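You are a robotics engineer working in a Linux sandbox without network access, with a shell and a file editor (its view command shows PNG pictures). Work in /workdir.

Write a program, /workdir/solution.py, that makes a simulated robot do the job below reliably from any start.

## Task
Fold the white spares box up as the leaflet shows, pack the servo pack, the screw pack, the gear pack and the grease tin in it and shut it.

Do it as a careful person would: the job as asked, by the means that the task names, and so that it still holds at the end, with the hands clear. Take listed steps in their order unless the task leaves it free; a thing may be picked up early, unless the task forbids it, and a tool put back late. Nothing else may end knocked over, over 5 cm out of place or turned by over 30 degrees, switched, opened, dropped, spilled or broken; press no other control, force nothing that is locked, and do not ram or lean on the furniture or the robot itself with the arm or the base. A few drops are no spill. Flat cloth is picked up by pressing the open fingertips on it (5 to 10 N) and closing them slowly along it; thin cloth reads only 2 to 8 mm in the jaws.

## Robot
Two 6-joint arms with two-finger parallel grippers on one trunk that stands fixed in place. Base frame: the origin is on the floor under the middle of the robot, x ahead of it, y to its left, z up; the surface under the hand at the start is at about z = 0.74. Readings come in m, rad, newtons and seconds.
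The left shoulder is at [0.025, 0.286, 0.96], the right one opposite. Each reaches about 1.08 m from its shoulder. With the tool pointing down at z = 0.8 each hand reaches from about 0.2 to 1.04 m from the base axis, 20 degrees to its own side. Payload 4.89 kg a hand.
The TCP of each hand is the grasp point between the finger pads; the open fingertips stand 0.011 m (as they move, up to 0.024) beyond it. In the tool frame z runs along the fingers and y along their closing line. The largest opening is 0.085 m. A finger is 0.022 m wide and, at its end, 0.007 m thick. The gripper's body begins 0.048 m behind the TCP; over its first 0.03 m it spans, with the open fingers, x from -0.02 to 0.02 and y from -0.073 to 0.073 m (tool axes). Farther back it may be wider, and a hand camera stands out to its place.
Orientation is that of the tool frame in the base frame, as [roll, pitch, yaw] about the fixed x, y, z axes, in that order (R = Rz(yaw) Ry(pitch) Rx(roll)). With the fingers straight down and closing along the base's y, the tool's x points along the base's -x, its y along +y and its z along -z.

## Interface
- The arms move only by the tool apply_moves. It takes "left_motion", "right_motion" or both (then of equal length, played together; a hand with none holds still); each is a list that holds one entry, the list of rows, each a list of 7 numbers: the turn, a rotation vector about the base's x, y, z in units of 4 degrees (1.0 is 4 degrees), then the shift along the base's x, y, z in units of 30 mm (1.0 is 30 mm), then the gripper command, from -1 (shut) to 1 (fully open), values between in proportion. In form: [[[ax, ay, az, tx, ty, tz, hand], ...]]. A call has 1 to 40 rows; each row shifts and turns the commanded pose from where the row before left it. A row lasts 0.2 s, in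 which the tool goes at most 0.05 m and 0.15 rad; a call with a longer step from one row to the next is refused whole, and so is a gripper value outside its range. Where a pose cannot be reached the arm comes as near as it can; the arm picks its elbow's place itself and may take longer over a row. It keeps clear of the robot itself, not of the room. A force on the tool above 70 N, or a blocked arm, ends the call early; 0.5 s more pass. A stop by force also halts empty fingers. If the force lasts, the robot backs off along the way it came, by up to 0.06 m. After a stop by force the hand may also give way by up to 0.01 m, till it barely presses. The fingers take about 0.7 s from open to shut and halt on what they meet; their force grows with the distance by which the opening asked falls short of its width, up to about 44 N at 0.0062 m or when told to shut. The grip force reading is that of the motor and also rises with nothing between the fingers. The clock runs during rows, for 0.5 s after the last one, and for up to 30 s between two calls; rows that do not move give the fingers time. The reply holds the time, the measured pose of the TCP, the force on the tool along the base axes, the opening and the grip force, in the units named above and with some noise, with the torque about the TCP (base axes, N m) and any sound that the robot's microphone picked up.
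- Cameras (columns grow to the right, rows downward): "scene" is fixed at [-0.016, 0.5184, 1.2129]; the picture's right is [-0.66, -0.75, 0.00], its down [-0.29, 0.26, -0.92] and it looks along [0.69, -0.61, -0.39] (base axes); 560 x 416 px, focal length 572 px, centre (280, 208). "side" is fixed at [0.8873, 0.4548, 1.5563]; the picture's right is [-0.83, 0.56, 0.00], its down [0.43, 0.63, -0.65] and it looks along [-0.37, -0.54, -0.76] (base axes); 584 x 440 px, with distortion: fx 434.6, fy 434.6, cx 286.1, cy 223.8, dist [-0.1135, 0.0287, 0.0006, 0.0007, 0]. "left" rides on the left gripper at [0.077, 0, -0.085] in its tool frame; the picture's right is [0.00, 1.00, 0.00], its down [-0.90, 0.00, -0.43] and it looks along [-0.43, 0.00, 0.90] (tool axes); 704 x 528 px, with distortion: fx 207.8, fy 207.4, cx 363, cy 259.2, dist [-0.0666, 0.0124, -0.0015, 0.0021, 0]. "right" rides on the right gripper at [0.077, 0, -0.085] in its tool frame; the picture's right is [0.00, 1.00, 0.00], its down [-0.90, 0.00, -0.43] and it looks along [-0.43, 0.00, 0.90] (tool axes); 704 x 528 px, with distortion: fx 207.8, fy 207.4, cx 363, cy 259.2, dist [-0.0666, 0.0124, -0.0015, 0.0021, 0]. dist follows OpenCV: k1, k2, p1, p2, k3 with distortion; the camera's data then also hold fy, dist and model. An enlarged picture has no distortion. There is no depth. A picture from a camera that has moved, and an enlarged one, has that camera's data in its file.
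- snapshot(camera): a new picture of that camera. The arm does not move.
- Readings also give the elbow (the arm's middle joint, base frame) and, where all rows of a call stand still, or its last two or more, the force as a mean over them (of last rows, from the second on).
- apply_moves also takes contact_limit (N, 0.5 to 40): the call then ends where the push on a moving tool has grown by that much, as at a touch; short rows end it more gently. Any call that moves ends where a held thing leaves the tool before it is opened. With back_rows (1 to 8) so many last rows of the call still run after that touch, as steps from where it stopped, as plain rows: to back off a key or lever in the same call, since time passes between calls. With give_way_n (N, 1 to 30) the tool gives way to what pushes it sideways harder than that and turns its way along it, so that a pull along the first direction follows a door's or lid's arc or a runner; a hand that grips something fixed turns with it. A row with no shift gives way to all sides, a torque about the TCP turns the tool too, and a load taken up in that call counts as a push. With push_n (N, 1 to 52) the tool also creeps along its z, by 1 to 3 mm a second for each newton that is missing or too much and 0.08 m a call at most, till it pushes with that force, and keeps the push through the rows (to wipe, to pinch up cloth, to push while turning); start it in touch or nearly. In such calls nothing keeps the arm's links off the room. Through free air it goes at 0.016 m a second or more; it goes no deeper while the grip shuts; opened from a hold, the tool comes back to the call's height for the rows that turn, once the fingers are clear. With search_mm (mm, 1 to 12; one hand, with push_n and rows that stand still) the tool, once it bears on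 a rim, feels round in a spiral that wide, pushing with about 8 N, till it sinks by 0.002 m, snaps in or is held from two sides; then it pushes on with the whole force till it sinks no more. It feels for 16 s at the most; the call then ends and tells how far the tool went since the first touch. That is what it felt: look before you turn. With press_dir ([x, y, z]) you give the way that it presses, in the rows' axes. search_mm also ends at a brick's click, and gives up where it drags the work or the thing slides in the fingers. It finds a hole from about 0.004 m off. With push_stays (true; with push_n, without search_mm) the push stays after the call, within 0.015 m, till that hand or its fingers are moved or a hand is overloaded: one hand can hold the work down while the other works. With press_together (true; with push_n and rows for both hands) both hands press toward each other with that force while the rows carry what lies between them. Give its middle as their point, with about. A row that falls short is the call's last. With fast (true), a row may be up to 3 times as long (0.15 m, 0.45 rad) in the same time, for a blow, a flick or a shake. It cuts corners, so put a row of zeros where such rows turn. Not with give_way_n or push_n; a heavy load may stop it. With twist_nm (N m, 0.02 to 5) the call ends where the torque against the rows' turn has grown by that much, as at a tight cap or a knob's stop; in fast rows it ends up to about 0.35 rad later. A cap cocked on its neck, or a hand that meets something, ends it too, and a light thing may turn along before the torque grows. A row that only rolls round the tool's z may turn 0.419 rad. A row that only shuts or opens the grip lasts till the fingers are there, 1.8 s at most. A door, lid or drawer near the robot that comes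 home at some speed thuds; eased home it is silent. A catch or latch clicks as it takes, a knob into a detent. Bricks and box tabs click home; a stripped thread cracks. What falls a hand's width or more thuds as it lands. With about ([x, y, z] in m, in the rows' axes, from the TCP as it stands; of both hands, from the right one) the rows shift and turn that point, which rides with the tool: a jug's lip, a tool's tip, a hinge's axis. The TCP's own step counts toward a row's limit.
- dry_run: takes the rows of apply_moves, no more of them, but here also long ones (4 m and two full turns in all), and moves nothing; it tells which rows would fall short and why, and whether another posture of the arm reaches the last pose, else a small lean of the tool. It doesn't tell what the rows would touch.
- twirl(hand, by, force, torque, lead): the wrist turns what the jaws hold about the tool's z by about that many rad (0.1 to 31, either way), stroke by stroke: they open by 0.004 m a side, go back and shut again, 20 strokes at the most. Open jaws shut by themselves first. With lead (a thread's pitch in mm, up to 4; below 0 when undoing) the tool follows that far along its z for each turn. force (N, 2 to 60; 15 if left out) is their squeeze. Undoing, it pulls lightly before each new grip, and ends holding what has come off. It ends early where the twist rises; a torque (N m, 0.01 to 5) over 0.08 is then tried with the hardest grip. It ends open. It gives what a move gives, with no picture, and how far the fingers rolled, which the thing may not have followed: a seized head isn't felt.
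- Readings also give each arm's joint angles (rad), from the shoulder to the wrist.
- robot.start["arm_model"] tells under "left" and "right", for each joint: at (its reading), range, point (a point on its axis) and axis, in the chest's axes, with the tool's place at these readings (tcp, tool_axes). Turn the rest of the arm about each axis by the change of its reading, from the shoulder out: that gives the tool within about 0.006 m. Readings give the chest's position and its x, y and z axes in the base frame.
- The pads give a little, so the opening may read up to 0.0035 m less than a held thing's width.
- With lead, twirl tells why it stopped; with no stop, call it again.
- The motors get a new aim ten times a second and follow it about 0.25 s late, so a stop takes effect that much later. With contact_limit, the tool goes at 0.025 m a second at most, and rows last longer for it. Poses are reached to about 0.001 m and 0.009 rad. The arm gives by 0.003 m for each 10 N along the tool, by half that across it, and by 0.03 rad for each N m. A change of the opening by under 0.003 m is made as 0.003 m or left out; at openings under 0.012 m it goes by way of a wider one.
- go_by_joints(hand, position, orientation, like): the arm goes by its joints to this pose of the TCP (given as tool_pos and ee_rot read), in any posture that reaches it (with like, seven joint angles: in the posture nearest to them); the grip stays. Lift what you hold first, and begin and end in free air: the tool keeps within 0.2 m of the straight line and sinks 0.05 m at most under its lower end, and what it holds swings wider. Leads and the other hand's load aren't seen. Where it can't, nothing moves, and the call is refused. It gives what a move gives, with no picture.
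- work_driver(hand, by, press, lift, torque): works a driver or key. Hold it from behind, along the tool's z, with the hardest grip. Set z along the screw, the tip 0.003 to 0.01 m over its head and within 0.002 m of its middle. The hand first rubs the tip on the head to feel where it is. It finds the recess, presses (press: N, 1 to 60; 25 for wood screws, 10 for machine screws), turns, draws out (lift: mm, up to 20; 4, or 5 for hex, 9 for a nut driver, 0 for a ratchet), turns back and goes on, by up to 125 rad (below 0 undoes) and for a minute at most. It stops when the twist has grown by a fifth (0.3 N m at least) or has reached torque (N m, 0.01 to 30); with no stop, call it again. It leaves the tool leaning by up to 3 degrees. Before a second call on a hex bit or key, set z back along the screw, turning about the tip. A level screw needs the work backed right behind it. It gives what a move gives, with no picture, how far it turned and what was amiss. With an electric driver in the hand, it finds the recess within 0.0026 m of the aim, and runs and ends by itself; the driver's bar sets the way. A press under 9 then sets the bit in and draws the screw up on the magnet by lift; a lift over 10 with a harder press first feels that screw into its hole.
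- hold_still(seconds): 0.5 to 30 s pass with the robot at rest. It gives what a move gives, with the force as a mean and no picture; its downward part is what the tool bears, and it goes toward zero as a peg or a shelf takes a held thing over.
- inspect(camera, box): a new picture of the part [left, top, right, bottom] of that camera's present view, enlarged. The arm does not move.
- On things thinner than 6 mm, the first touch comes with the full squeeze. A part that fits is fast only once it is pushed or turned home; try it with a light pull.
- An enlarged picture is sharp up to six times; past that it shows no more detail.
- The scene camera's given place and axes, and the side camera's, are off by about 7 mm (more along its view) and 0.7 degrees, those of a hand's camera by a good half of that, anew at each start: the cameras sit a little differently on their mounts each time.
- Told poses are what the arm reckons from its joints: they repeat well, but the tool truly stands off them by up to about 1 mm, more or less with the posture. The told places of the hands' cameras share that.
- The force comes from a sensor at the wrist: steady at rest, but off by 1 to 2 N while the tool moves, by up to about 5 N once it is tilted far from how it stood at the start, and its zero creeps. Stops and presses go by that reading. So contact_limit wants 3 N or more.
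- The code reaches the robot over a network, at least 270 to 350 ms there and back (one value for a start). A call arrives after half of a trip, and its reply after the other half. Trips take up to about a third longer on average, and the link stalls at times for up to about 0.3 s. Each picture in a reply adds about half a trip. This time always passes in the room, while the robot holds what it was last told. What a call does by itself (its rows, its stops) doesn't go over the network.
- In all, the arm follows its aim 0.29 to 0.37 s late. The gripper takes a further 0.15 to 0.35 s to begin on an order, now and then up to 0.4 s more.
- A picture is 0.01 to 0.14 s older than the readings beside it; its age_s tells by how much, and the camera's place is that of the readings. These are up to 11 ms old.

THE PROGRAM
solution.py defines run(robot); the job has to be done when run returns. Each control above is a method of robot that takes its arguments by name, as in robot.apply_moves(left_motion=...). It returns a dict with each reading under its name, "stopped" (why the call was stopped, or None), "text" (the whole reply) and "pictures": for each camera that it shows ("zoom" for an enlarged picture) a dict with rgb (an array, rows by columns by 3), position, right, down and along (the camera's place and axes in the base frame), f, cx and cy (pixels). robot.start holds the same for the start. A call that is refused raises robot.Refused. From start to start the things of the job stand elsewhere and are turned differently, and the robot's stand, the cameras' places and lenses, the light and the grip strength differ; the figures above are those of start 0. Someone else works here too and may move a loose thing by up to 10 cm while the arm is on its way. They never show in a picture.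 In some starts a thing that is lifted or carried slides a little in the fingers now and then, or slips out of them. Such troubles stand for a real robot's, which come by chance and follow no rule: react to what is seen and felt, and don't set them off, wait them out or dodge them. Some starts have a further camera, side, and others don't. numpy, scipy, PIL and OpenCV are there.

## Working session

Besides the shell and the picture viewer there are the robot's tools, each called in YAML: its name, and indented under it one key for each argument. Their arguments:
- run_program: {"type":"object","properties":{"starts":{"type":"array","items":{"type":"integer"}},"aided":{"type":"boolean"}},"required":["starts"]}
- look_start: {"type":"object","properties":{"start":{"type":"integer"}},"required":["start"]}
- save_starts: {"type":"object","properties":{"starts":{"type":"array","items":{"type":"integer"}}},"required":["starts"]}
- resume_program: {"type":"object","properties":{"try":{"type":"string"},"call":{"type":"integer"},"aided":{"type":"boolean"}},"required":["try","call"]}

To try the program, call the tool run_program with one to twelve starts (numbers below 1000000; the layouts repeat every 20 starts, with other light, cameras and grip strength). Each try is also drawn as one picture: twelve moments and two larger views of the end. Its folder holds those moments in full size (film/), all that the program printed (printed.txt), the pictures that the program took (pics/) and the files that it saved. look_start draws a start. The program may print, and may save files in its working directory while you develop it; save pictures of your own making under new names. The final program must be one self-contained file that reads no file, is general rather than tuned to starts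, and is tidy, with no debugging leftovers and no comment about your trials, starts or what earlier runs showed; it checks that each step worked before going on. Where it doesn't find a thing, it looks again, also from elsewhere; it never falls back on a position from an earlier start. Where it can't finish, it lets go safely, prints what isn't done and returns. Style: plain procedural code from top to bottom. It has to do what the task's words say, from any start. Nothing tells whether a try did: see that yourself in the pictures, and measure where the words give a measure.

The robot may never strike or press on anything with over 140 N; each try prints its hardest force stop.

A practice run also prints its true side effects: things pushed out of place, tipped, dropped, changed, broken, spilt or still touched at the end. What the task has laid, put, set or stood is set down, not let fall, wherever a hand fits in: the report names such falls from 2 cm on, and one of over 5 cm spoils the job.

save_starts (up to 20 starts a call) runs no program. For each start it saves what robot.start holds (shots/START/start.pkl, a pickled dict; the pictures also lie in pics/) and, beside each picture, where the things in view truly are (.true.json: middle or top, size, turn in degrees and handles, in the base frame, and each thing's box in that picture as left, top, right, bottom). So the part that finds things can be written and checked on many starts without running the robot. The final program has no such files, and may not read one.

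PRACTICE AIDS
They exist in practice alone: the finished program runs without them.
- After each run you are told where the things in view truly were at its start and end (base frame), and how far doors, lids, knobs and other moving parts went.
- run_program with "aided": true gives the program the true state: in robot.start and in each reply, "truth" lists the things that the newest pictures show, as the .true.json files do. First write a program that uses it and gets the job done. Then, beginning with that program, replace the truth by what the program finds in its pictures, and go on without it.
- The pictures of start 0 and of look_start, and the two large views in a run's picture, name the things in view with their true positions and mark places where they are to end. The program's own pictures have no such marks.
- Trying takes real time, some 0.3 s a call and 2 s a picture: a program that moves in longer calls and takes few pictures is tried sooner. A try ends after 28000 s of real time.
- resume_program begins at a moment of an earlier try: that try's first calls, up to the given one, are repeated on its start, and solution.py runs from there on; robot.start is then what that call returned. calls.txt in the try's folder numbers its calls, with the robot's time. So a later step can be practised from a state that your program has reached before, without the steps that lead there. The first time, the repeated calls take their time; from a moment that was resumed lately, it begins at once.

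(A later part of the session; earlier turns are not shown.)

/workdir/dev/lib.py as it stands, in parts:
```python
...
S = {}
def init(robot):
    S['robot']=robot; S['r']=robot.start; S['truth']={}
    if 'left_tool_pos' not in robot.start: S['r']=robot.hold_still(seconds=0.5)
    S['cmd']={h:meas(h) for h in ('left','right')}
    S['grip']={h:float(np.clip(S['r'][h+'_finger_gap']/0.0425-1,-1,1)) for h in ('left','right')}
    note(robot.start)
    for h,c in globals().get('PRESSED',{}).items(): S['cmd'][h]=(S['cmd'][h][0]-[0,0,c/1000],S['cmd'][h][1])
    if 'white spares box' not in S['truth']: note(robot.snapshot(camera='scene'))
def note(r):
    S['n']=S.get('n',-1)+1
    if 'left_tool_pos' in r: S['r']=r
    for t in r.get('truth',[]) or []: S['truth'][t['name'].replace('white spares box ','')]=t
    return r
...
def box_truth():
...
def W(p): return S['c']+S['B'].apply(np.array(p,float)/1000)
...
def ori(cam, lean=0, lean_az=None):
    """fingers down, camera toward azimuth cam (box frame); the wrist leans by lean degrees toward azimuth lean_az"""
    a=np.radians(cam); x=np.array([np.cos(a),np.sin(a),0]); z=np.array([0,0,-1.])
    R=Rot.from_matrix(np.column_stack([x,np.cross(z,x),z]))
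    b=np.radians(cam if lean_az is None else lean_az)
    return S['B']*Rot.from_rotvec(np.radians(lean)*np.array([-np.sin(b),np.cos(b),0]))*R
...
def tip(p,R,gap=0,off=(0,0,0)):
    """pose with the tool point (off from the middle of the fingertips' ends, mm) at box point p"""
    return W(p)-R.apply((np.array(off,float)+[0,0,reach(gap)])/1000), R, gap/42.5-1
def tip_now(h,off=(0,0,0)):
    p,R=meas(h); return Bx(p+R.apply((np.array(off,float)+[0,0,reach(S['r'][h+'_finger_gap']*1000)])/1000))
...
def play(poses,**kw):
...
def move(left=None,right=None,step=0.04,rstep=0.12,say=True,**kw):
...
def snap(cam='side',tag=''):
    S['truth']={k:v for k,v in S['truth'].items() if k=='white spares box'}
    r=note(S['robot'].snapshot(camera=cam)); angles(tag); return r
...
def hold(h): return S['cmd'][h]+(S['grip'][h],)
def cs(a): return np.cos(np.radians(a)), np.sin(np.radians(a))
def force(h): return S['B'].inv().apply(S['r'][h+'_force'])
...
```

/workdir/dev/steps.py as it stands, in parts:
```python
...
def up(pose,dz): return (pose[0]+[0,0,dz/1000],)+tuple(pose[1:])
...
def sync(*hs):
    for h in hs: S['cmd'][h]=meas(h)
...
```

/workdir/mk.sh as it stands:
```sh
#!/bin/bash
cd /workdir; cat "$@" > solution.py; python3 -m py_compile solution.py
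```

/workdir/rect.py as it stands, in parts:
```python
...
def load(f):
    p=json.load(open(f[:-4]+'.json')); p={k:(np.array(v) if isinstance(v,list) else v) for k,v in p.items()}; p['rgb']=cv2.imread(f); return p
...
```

View /workdir/m_scene.png

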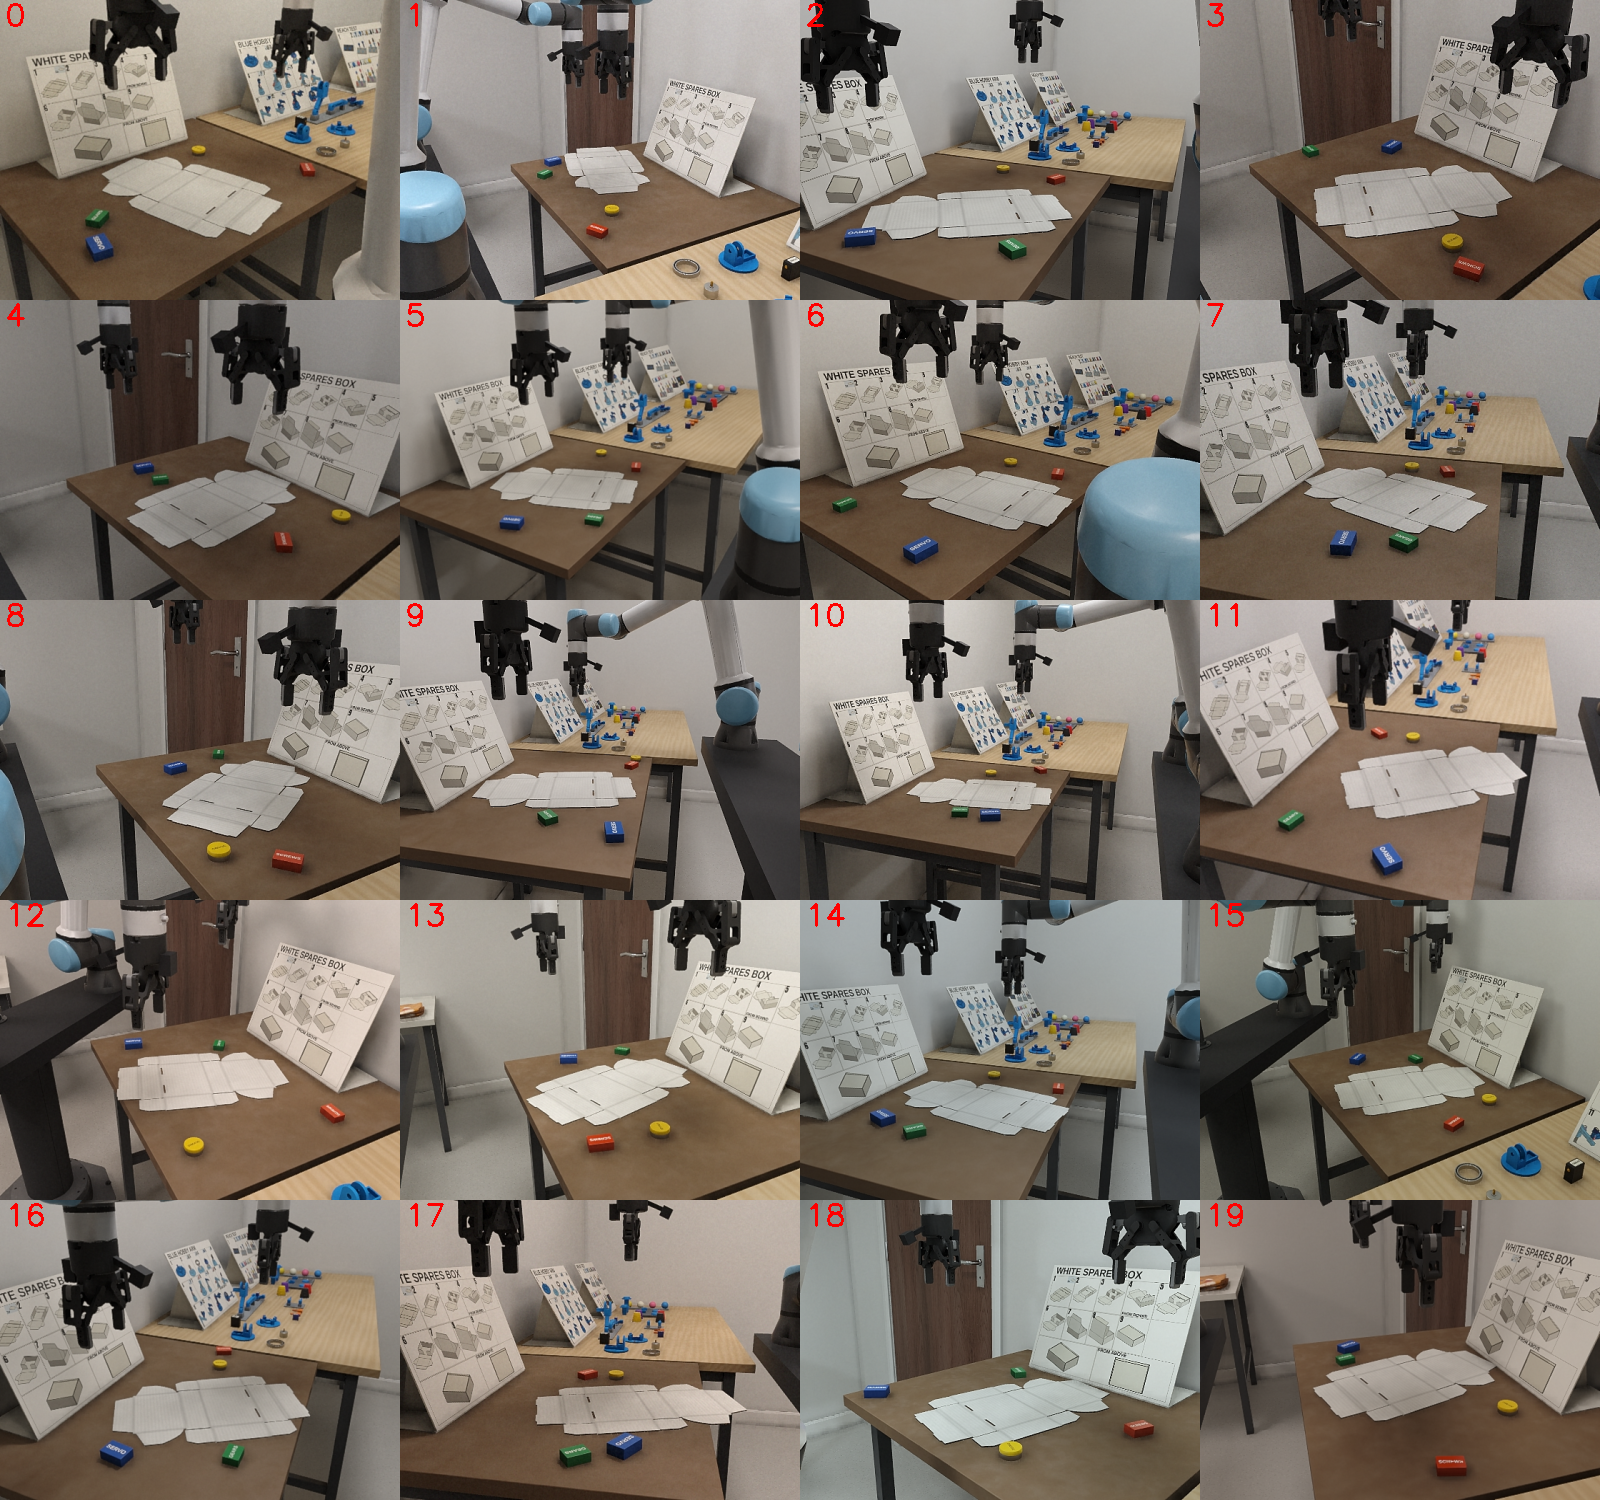

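```bash
cd /workdir; ls shots/4 shots/4/pics; cat shots/4/pics/*left.true.json | head -c 5000; cat top.py; ls runs/036_start4; tail -30 runs/036_start4/calls.txt | cut -c1-200
```

```text
shots/4:
pics
start.pkl

shots/4/pics:
000_left.json
000_left.png
000_left.true.json
000_right.json
000_right.png
000_right.true.json
000_scene.json
000_scene.png
000_scene.true.json
000_side.json
000_side.png
000_side.true.json
{"time_s": 0.0, "things": [{"name": "white spares box", "centre": [0.596, 0.05, 0.741], "size": [0.163, 0.123, 0.003], "yaw": -87.0, "tilt": 0, "foot_top_z": [0.74, 0.743], "box": [169, 212, 274, 279]}, {"name": "servo pack", "centre": [0.601, 0.328, 0.75], "size": [0.052, 0.036, 0.02], "yaw": -13.0, "tilt": 0, "foot_top_z": [0.74, 0.76], "box": [362, 236, 391, 271]}, {"name": "white spares box inside", "top": [0.598, 0.05, 0.743], "size": [0.136, 0.086], "yaw": -87.0}, {"name": "screw pack", "centre": [0.611, -0.168, 0.748], "size": [0.046, 0.03, 0.017], "yaw": -135.0, "tilt": 0, "foot_top_z": [0.74, 0.757], "box": [100, 241, 137, 270]}, {"name": "gear pack", "centre": [0.594, 0.233, 0.748], "size": [0.042, 0.032, 0.017], "yaw": -25.0, "tilt": 0, "foot_top_z": [0.74, 0.757], "box": [307, 234, 335, 264]}, {"name": "grease tin", "centre": [0.792, -0.189, 0.748], "size": [0.039, 0.039, 0.017], "yaw": -159.0, "tilt": 0, "foot_top_z": [0.74, 0.757], "box": [138, 317, 161, 335]}, {"name": "white spares box left front ear", "centre": [0.504, 0.153, 0.741], "handles": [[0.482, 0.142, 0.741]], "moves": "turns", "axis": [-0.05, 1.0, 0.0], "pivot": [0.533, 0.155, 0.741], "now": -0.0, "shut_open": [90.0, 0.0], "box": [250, 174, 286, 214]}, {"name": "white spares box right front ear", "centre": [0.514, -0.06, 0.741], "handles": [[0.491, -0.057, 0.741]], "moves": "turns", "axis":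 [-0.05, 1.0, 0.0], "pivot": [0.543, -0.06, 0.741], "now": -0.0, "shut_open": [90.0, 0.0], "box": [135, 183, 170, 220]}, {"name": "white spares box left side", "centre": [0.592, 0.157, 0.741], "moves": "turns", "axis": [1.0, 0.05, 0.0], "pivot": [0.593, 0.132, 0.741], "now": -0.0, "shut_open": [90.0, 0.0], "box": [257, 212, 299, 276]}, {"name": "white spares box right side", "centre": [0.601, -0.057, 0.741], "moves": "turns", "axis": [-1.0, -0.05, 0.0], "pivot": [0.6, -0.031, 0.741], "now": -0.0, "shut_open": [90.0, 0.0], "box": [145, 218, 195, 277]}, {"name": "white spares box left back ear", "centre": [0.678, 0.161, 0.741], "handles": [[0.701, 0.152, 0.741]], "moves": "turns", "axis": [0.05, -1.0, 0.0], "pivot": [0.65, 0.161, 0.741], "now": 0.0, "shut_open": [90.0, 0.0], "box": [274, 275, 302, 300]}, {"name": "white spares box right back ear", "centre": [0.688, -0.053, 0.741], "handles": [[0.71, -0.047, 0.741]], "moves": "turns", "axis": [0.05, -1.0, 0.0], "pivot": [0.659, -0.055, 0.741], "now": 0.0, "shut_open": [90.0, 0.0], "box": [173, 276, 205, 301]}, {"name": "white spares box front wall", "centre": [0.509, 0.046, 0.741], "moves": "turns", "axis": [-0.05, 1.0, 0.0], "pivot": [0.535, 0.048, 0.741], "now": -0.0, "shut_open": [90.0, 0.0], "box": [156, 179, 258, 218]}, {"name": "white spares box wall top", "centre": [0.48, 0.045, 0.741], "moves": "turns", "axis": [-0.05, 1.0, 0.0], "pivot": [0.484, 0.045, 0.741], "now": -0.0, "shut_open": [90.0, 0.0], "box": [158, 176, 249, 187]}, {"name": "white spares box inner wall", "centre": [0.452, 0.044, 0.741], "handles": [[0.435, 0.043, 0.741]], "moves": "turns", "axis": [-0.05, 1.0, 0.0], "pivot": [0.477, 0.045, 0.741], "now": -0.0, "shut_open": [90.0, 0.0], "box": [144, 139, 248, 183]}, {"name": "white spares box back wall",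 "centre": [0.684, 0.054, 0.741], "moves": "turns", "axis": [0.05, -1.0, 0.0], "pivot": [0.658, 0.053, 0.741], "now": -0.0, "shut_open": [90.0, 0.0], "box": [195, 276, 277, 301]}]}import pickle
exec(open('/workdir/rect.py').read().split("if __name__")[0])
ims=[]
for i in range(20):
    s=pickle.load(open(f'shots/{i}/start.pkl','rb'))
    set_box([0,0],-90)
    acc=[]
    for c in ('left','right','scene','side'):
        p=s['pictures'][c]; im=rectify(p,-550,550,250,1150,0,0.36).astype(float)
        if c in('left','right'):
            m=np.ones(p['rgb'].shape[:2],np.uint8); m[290:]=0
            q=dict(p); q['rgb']=m*255; mm=rectify(q,-550,550,250,1150,0,0.36)>128
            im[~mm]=0
        acc.append(im/np.percentile(im[im>0],97))
    im=np.where(acc[0].sum(2,keepdims=True)>0,acc[0],0); im[:,198:]=acc[1][:,198:]
    im=np.where(im.sum(2,keepdims=True)>0,im,acc[2])
    im=np.clip(im*230,0,255).astype(np.uint8)[:,:,::-1].copy()
    for x in (400,600,800,1000): cv2.line(im,(0,int((1150-x)*.36)),(10,int((1150-x)*.36)),(0,0,255),1); cv2.putText(im,str(x),(10,int((1150-x)*.36)+3),0,.3,(0,0,255),1)
    cv2.putText(im,str(i),(350,25),0,.8,(0,0,255),2); ims.append(im)
cv2.imwrite('m.png',np.vstack([np.hstack(ims[i*4:i*4+4]) for i in range(5)]))
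calls.txt
film
film.png
pics
printed.txt
solution.py
247 579.9 s apply_moves
248 580.2 s inspect
249 580.7 s inspect
250 584.3 s apply_moves
251 584.6 s inspect
252 585.2 s inspect
253 589.0 s apply_moves
254 589.3 s inspect
255 589.8 s inspect
256 591.6 s apply_moves
257 595.0 s apply_moves
258 597.4 s apply_moves
259 597.8 s inspect
260 598.3 s inspect
261 604.3 s apply_moves
262 604.6 s inspect
263 605.1 s inspect
264 607.7 s apply_moves
265 608.1 s inspect
266 608.6 s inspect
267 610.4 s apply_moves
268 612.4 s apply_moves
269 612.7 s inspect
270 613.2 s inspect
271 616.2 s apply_moves
272 616.5 s inspect
273 617.0 s inspect
274 648.0 s hold_still
275 648.4 s inspect
276 648.9 s inspect
```

```bash
cd /workdir; python3 - <<'E'
import json,glob
for i in range(20):
    T={}
    for f in glob.glob(f'shots/{i}/pics/*.true.json'):
        for t in json.load(open(f))['things']: T[t['name']]=t
    b=T['white spares box']
    import numpy as np
    c=np.array(b['centre'][:2]); y=np.radians(b['yaw']); R=np.array([[np.cos(y),np.sin(y)],[-np.sin(y),np.cos(y)]])
    s=' '.join('%s(%4.0f,%4.0f)'%(k[:2],*(R@(np.array(T[k]['centre'][:2])-c)*1000)) for k in ('servo pack','gear pack','screw pack','grease tin'))
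    print(i,b['centre'][:2],b['yaw'],b['foot_top_z'],b['size'],s)
print([ (k,v.get('centre'),v.get('size'),v.get('yaw')) for k,v in T.items() if 'box' not in k or 'leaf' in k])
E
cat > dev/e1.py <<'E'
def run(robot):
    init(robot); snap('scene'); box_truth()
    move(right=tip([250,0,200],ori(0)),say=False)
    for gap,N in ((60,8),(0,8)):
        box_truth(); R=ori(180)
        move(left=[tip([0,20,100],R,gap),tip([0,20,100],R,gap),tip([0,20,6],R,gap)]); sync('left')
        p=hold('left')
        play({'left':[p]*6},push_n=N); print(force('left'),tip_now('left'),S['r']['left_finger_gap'])
        p,R,g=hold('left')
        play({'left':[(p+[0,0.004*k,0],R,g) for k in range(1,11)]},push_n=N); print(force('left'),tip_now('left')); snap('scene')
        p,R,g=hold('left')
        play({'left':[(p,Rot.from_euler('z',2*k,degrees=True)*R,g) for k in range(1,11)]},push_n=N); print(force('left'),S['r']['left_torque'],tip_now('left')); snap('scene')
        p,R,g=hold('left')
        play({'left':[(p-[0,0.008*k,0],Rot.from_euler('z',-4*k,degrees=True)*R,g) for k in range(1,6)]},push_n=N); print(force('left'),S['r']['left_torque'],tip_now('left')); snap('scene')
        move(left=up(hold('left'),80)); snap('scene')
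E
./mk.sh dev/lib.py dev/steps.py dev/e1.py
```

```text
0 [0.602, -0.045] -77.0 [0.74, 0.743] [0.163, 0.123, 0.003] se(-281,  33) ge(-216, 112) sc( 263,-152) gr( 194, 146)
1 [0.705, 0.225] 162.0 [0.74, 0.743] [0.163, 0.123, 0.003] se( 179, -19) ge( 213,  96) sc( 104, 494) gr(  46, 395)
2 [0.547, 0.099] -55.0 [0.74, 0.743] [0.163, 0.123, 0.003] se(-119, 259) ge(-204, -14) sc( 182,-209) gr( 303, -79)
3 [0.588, -0.056] -117.0 [0.74, 0.743] [0.163, 0.123, 0.003] se(-256,  56) ge(-281,-171) sc( 269,  78) gr( 196,  73)
4 [0.596, 0.05] -87.0 [0.74, 0.743] [0.163, 0.123, 0.003] se(-277,  20) ge(-183,   8) sc( 218,   4) gr( 249, 183)
5 [0.66, 0.072] -72.0 [0.74, 0.743] [0.163, 0.123, 0.003] se(-253, 106) ge(-194, -95) sc( 174,-149) gr( 282,  -3)
6 [0.518, 0.015] -84.0 [0.74, 0.743] [0.163, 0.123, 0.003] se(-286, -10) ge(-237, 264) sc( 199, -78) gr( 209,  80)
7 [0.566, -0.079] -111.0 [0.74, 0.743] [0.163, 0.123, 0.003] se(-240, -38) ge(-174,-119) sc( 203,   4) gr( 176,  99)
8 [0.578, 0.034] -57.0 [0.74, 0.743] [0.163, 0.123, 0.003] se(-214,  83) ge(-169, 256) sc( 185,-211) gr(  75,-239)
9 [0.561, -0.042] -76.0 [0.74, 0.743] [0.163, 0.123, 0.003] se(-267, -95) ge(-196,  50) sc( 180,-191) gr( 257,-217)
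10 [0.631, -0.005] -80.0 [0.74, 0.743] [0.163, 0.123, 0.003] se(-204, -19) ge(-195,  66) sc( 276,-122) gr( 194,  50)
11 [0.584, -0.014] 121.0 [0.74, 0.743] [0.163, 0.123, 0.003] se( 254,-126) ge(  92,-291) sc(-264, -32) gr(-205,  57)
12 [0.565, -0.032] -62.0 [0.74, 0.743] [0.163, 0.123, 0.003] se(-212,-128) ge(-166, 133) sc( 210, 311) gr( 270, -17)
13 [0.594, -0.001] -74.0 [0.74, 0.743] [0.163, 0.123, 0.003] se(-223,  57) ge(-172, 232) sc( 184,-155) gr( 226, -39)
14 [0.522, -0.01] -100.0 [0.74, 0.743] [0.163, 0.123, 0.003] se(-218, 172) ge(-228,  64) sc( 186, -95) gr( 195, 127)
15 [0.622, -0.037] -58.0 [0.74, 0.743] [0.163, 0.123, 0.003] se(-229, -63) ge(-167, 125) sc( 245,  80) gr( 166, 223)
16 [0.573, 0.023] -58.0 [0.74, 0.743] [0.163, 0.123, 0.003] se(-143, 256) ge(-184,  37) sc( 298, -53) gr( 201, -20)
17 [0.547, 0.05] 108.0 [0.74, 0.743] [0.163, 0.123, 0.003] se( 201, -21) ge( 221,-104) sc(-217, -39) gr(-200,  35)
18 [0.619, 0.141] -100.0 [0.74, 0.743] [0.163, 0.123, 0.003] se(-238,-199) ge(-177, 169) sc( 232, 162) gr( 172, -90)
19 [0.569, 0.09] -74.0 [0.74, 0.743] [0.163, 0.123, 0.003] se(-242,   1) ge(-171, -42) sc( 314, -88) gr( 233, 125)
[('servo pack', [0.503, 0.323, 0.75], [0.052, 0.036, 0.02], 28.0), ('screw pack', [0.571, -0.236, 0.748], [0.046, 0.03, 0.017], -15.0), ('gear pack', [0.481, 0.243, 0.748], [0.042, 0.032, 0.017], 15.0), ('grease tin', [0.753, -0.1, 0.748], [0.039, 0.039, 0.017], -72.0)]
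```

run_program:
  starts: [4]
  aided: true

```text
start 4: the program ran to its end; ended at 39 s after 22 calls; force stops 0; side effects: none; picture: runs/037_start4/film.png
truly, at the start (base frame, m): white spares box middle [0.596, 0.05, 0.741], turned -87.0 degrees; servo pack middle [0.601, 0.328, 0.75], turned -13.0 degrees; white spares box inside top [0.598, 0.05, 0.743], turned -87.0 degrees; screw pack middle [0.611, -0.168, 0.748], turned -135.0 degrees; gear pack middle [0.594, 0.233, 0.748], turned -25.0 degrees; grease tin middle [0.792, -0.189, 0.748], turned -159.0 degrees; white spares box left front ear middle [0.504, 0.153, 0.741], turned to -0.0 degrees (shut 90.0, open 0.0); white spares box right front ear middle [0.514, -0.06, 0.741], turned to -0.0 degrees (shut 90.0, open 0.0); white spares box left side middle [0.592, 0.157, 0.741], turned to -0.0 degrees (shut 90.0, open 0.0); white spares box right side middle [0.601, -0.057, 0.741], turned to -0.0 degrees (shut 90.0, open 0.0); white spares box left back ear middle [0.678, 0.161, 0.741], turned to 0.0 degrees (shut 90.0, open 0.0); white spares box right back ear middle [0.688, -0.053, 0.741], turned to 0.0 degrees (shut 90.0, open 0.0); white spares box front wall middle [0.509, 0.046, 0.741], turned to -0.0 degrees (shut 90.0, open 0.0); white spares box wall top middle [0.48, 0.045, 0.741], turned to -0.0 degrees (shut 90.0, open 0.0); white spares box inner wall middle [0.452, 0.044, 0.741], turned to -0.0 degrees (shut 90.0, open 0.0); white spares box back wall middle [0.684, 0.054, 0.741], turned to -0.0 degrees (shut 90.0, open 0.0)
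truly, at the end (base frame, m): white spares box middle [0.601, 0.061, 0.741], turned -95.0 degrees; servo pack middle [0.601, 0.328, 0.75], turned -13.0 degrees; white spares box inside top [0.603, 0.061, 0.743], turned -95.0 degrees; screw pack middle [0.611, -0.168, 0.748], turned -135.0 degrees; gear pack middle [0.592, 0.241, 0.748], turned -16.0 degrees; grease tin middle [0.792, -0.189, 0.748], turned -159.0 degrees; white spares box back wall middle [0.688, 0.053, 0.741], turned to 0.0 degrees (shut 90.0, open 0.0); white spares box right side middle [0.591, -0.045, 0.742], turned to 0.2 degrees (shut 90.0, open 0.0); white spares box front wall middle [0.514, 0.069, 0.742], turned to 0.0 degrees (shut 90.0, open 0.0); white spares box left side middle [0.611, 0.168, 0.742], turned to 0.2 degrees (shut 90.0, open 0.0); white spares box right back ear middle [0.677, -0.053, 0.742], turned to 0.2 degrees (shut 90.0, open 0.0); white spares box left back ear middle [0.697, 0.16, 0.742], turned to 0.1 degrees (shut 90.0, open 0.0); white spares box wall top middle [0.485, 0.072, 0.742], turned to 0.0 degrees (shut 90.0, open 0.0); white spares box right front ear middle [0.504, -0.037, 0.742], turned to -0.0 degrees (shut 90.0, open 0.0); white spares box lid middle [0.769, 0.046, 0.742], turned to -0.0 degrees (shut 90.0, open 0.0); white spares box left front ear middle [0.524, 0.176, 0.742], turned to 0.0 degrees (shut 90.0, open 0.0)
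truly, parts that move: white spares box left front ear turns from 90 (shut) to 0 (open) degrees: -0 at the start, -0 to -0 on the way, 0 at the end; white spares box right front ear turns from 90 (shut) to 0 (open) degrees: -0 at the start, -0 to -0 on the way, -0 at the end; white spares box left side turns from 90 (shut) to 0 (open) degrees: -0 at the start, -0 to 0.2 on the way, 0.2 at the end; white spares box right side turns from 90 (shut) to 0 (open) degrees: -0 at the start, -0 to 0.2 on the way, 0.2 at the end; white spares box left back ear turns from 90 (shut) to 0 (open) degrees: 0 at the start, 0 to 0.1 on the way, 0.1 at the end; white spares box right back ear turns from 90 (shut) to 0 (open) degrees: 0 at the start, 0 to 0.2 on the way, 0.2 at the end; white spares box front wall turns from 90 (shut) to 0 (open) degrees: -0 at the start, -0 to -0 on the way, 0 at the end; white spares box wall top turns from 90 (shut) to 0 (open) degrees: -0 at the start, -0 to -0 on the way, 0 at the end
#1  box [0.596, 0.05] -87.0 0 bw=-0 fw=-0 iw=-0 lbe=0 lfe=-0 ls=-0 rbe=0 rfe=-0 rs=-0 wt=-0
  t=8.6 l tip [ 1.1 19.6  6. ] err [ 1.  -0.3 -0.1] rot 0.3 F [0.2 0.3 0.2] gap 60.4 
[-0.8167 -0.3647  8.7   ] [ 0.678  20.1463  2.5678] 0.0616
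[3.905  0.0297 7.9   ] [-37.5418  21.5548   2.4715]
#6  box [0.597, 0.085] -88.0 0 bw=0 fw=0 lbe=0 lfe=-0 ls=0 lid=-0 rbe=0 rfe=-0 rs=0 wt=0
[-1.7896  0.2783  7.7   ] [-0.07, 0.18, -0.18] [-39.7498  21.9146   2.6712]
#8  box [0.597, 0.085] -87.0 0 bw=0 fw=0 lbe=0 lfe=-0 ls=0 lid=-0 rbe=0 rfe=-0 rs=0 wt=0
[-3.0622  0.9345  7.5   ] [0.0, 0.14, 0.03] [ 0.2147 19.9567  2.7713]
#10  box [0.599, 0.057] -92.0 0 bw=0 fw=0 lbe=0 lfe=0 ls=0 lid=-0 rbe=0 rfe=0 rs=0 wt=0
  t=22.4 l tip [ 0.3 19.6 79.3] err [-0.  -0.4 -3.2] rot 0.3 F [-0.5  0.1 -0.7] gap 60.0 
#12  box [0.599, 0.057] -92.0 0 bw=0 fw=0 lbe=0 lfe=0 ls=0 lid=-0 rbe=0 rfe=0 rs=0 wt=0
  t=24.9 l tip [ 0.5 19.8  3.4] err [ 0.4 -0.1 -2.6] rot 0.4 F [-0.1  0.4  0.3] gap 0.0 
[-1.5043 -2.3637  9.2   ] [ 0.4322 19.6744  2.4834] 0.0
[3.9966 0.164  9.9   ] [-37.9502  17.8484   2.5838]
#16  box [0.6, 0.087] -93.0 0 bw=0 fw=-0 lbe=0 lfe=0 ls=0 lid=-0 rbe=0 rfe=0 rs=0 wt=0
[-0.91    2.6649  8.8   ] [0.01, 0.04, -0.06] [-39.7698  18.5527   2.5834]
#18  box [0.6, 0.088] -93.0 0 bw=0 fw=-0 lbe=0 lfe=0 ls=0 lid=-0 rbe=0 rfe=-0 rs=0 wt=0
[-3.7338  0.7475  7.3   ] [-0.05, -0.01, 0.02] [-0.5158 20.1163  2.7839]
#20  box [0.601, 0.061] -95.0 0 bw=0 fw=0 lbe=0 lfe=0 ls=0 lid=-0 rbe=0 rfe=-0 rs=0 wt=0
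  t=38.1 l tip [ 0.5 19.2 79.5] err [ 0.9 -1.  -3.3] rot 0.2 F [-0.7  0.4 -0.7] gap 0.0 
#22  box [0.601, 0.061] -95.0 0 bw=0 fw=0 lbe=0 lfe=0 ls=0 lid=-0 rbe=0 rfe=-0 rs=0 wt=0
```

```bash
cd /workdir; cat runs/037*/printed.txt | cut -c1-200
```

```text
#1  box [0.596, 0.05] -87.0 0 bw=-0 fw=-0 iw=-0 lbe=0 lfe=-0 ls=-0 rbe=0 rfe=-0 rs=-0 wt=-0
  t=8.6 l tip [ 1.1 19.6  6. ] err [ 1.  -0.3 -0.1] rot 0.3 F [0.2 0.3 0.2] gap 60.4 
[-0.8167 -0.3647  8.7   ] [ 0.678  20.1463  2.5678] 0.0616
[3.905  0.0297 7.9   ] [-37.5418  21.5548   2.4715]
#6  box [0.597, 0.085] -88.0 0 bw=0 fw=0 lbe=0 lfe=-0 ls=0 lid=-0 rbe=0 rfe=-0 rs=0 wt=0
[-1.7896  0.2783  7.7   ] [-0.07, 0.18, -0.18] [-39.7498  21.9146   2.6712]
#8  box [0.597, 0.085] -87.0 0 bw=0 fw=0 lbe=0 lfe=-0 ls=0 lid=-0 rbe=0 rfe=-0 rs=0 wt=0
[-3.0622  0.9345  7.5   ] [0.0, 0.14, 0.03] [ 0.2147 19.9567  2.7713]
#10  box [0.599, 0.057] -92.0 0 bw=0 fw=0 lbe=0 lfe=0 ls=0 lid=-0 rbe=0 rfe=0 rs=0 wt=0
  t=22.4 l tip [ 0.3 19.6 79.3] err [-0.  -0.4 -3.2] rot 0.3 F [-0.5  0.1 -0.7] gap 60.0 
#12  box [0.599, 0.057] -92.0 0 bw=0 fw=0 lbe=0 lfe=0 ls=0 lid=-0 rbe=0 rfe=0 rs=0 wt=0
  t=24.9 l tip [ 0.5 19.8  3.4] err [ 0.4 -0.1 -2.6] rot 0.4 F [-0.1  0.4  0.3] gap 0.0 
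[-1.5043 -2.3637  9.2   ] [ 0.4322 19.6744  2.4834] 0.0
[3.9966 0.164  9.9   ] [-37.9502  17.8484   2.5838]
#16  box [0.6, 0.087] -93.0 0 bw=0 fw=-0 lbe=0 lfe=0 ls=0 lid=-0 rbe=0 rfe=0 rs=0 wt=0
[-0.91    2.6649  8.8   ] [0.01, 0.04, -0.06] [-39.7698  18.5527   2.5834]
#18  box [0.6, 0.088] -93.0 0 bw=0 fw=-0 lbe=0 lfe=0 ls=0 lid=-0 rbe=0 rfe=-0 rs=0 wt=0
[-3.7338  0.7475  7.3   ] [-0.05, -0.01, 0.02] [-0.5158 20.1163  2.7839]
#20  box [0.601, 0.061] -95.0 0 bw=0 fw=0 lbe=0 lfe=0 ls=0 lid=-0 rbe=0 rfe=-0 rs=0 wt=0
  t=38.1 l tip [ 0.5 19.2 79.5] err [ 0.9 -1.  -3.3] rot 0.2 F [-0.7  0.4 -0.7] gap 0.0 
#22  box [0.601, 0.061] -95.0 0 bw=0 fw=0 lbe=0 lfe=0 ls=0 lid=-0 rbe=0 rfe=-0 rs=0 wt=0
```

```bash
cd /workdir; cat > dev/e1.py <<'E'
def vertical(az):
    x=np.array([*cs(az),0]); z=np.array([0,0,-1.]); return Rot.from_matrix(np.column_stack([x,np.cross(z,x),z]))
def view(xy,az,height):
    R=vertical(az); return np.array([*xy,0.74+height])-R.apply([0.077,0,-0.085]),R,-1
def shoot():
    for h in ('left','right'): note(S['robot'].snapshot(camera=h))
def run(robot):
    init(robot); box_truth(); print(S['c'],S['B'].as_euler('xyz',degrees=True))
    move(left=view((0.58,0.19),180,0.5),right=view((0.58,-0.19),180,0.5)); shoot()
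    c=W((0,48,0))[:2]; c[0]=min(c[0],0.66)
    move(left=view(c+[0.03,0.07],-100,0.30),right=view(c+[0.03,-0.07],100,0.30)); shoot()
    move(left=view(c+[-0.05,0.15],130,0.26),right=view(c+[-0.05,-0.15],-130,0.26)); shoot()
E
./mk.sh dev/lib.py dev/steps.py dev/e1.py
```

```text
(no output)
```

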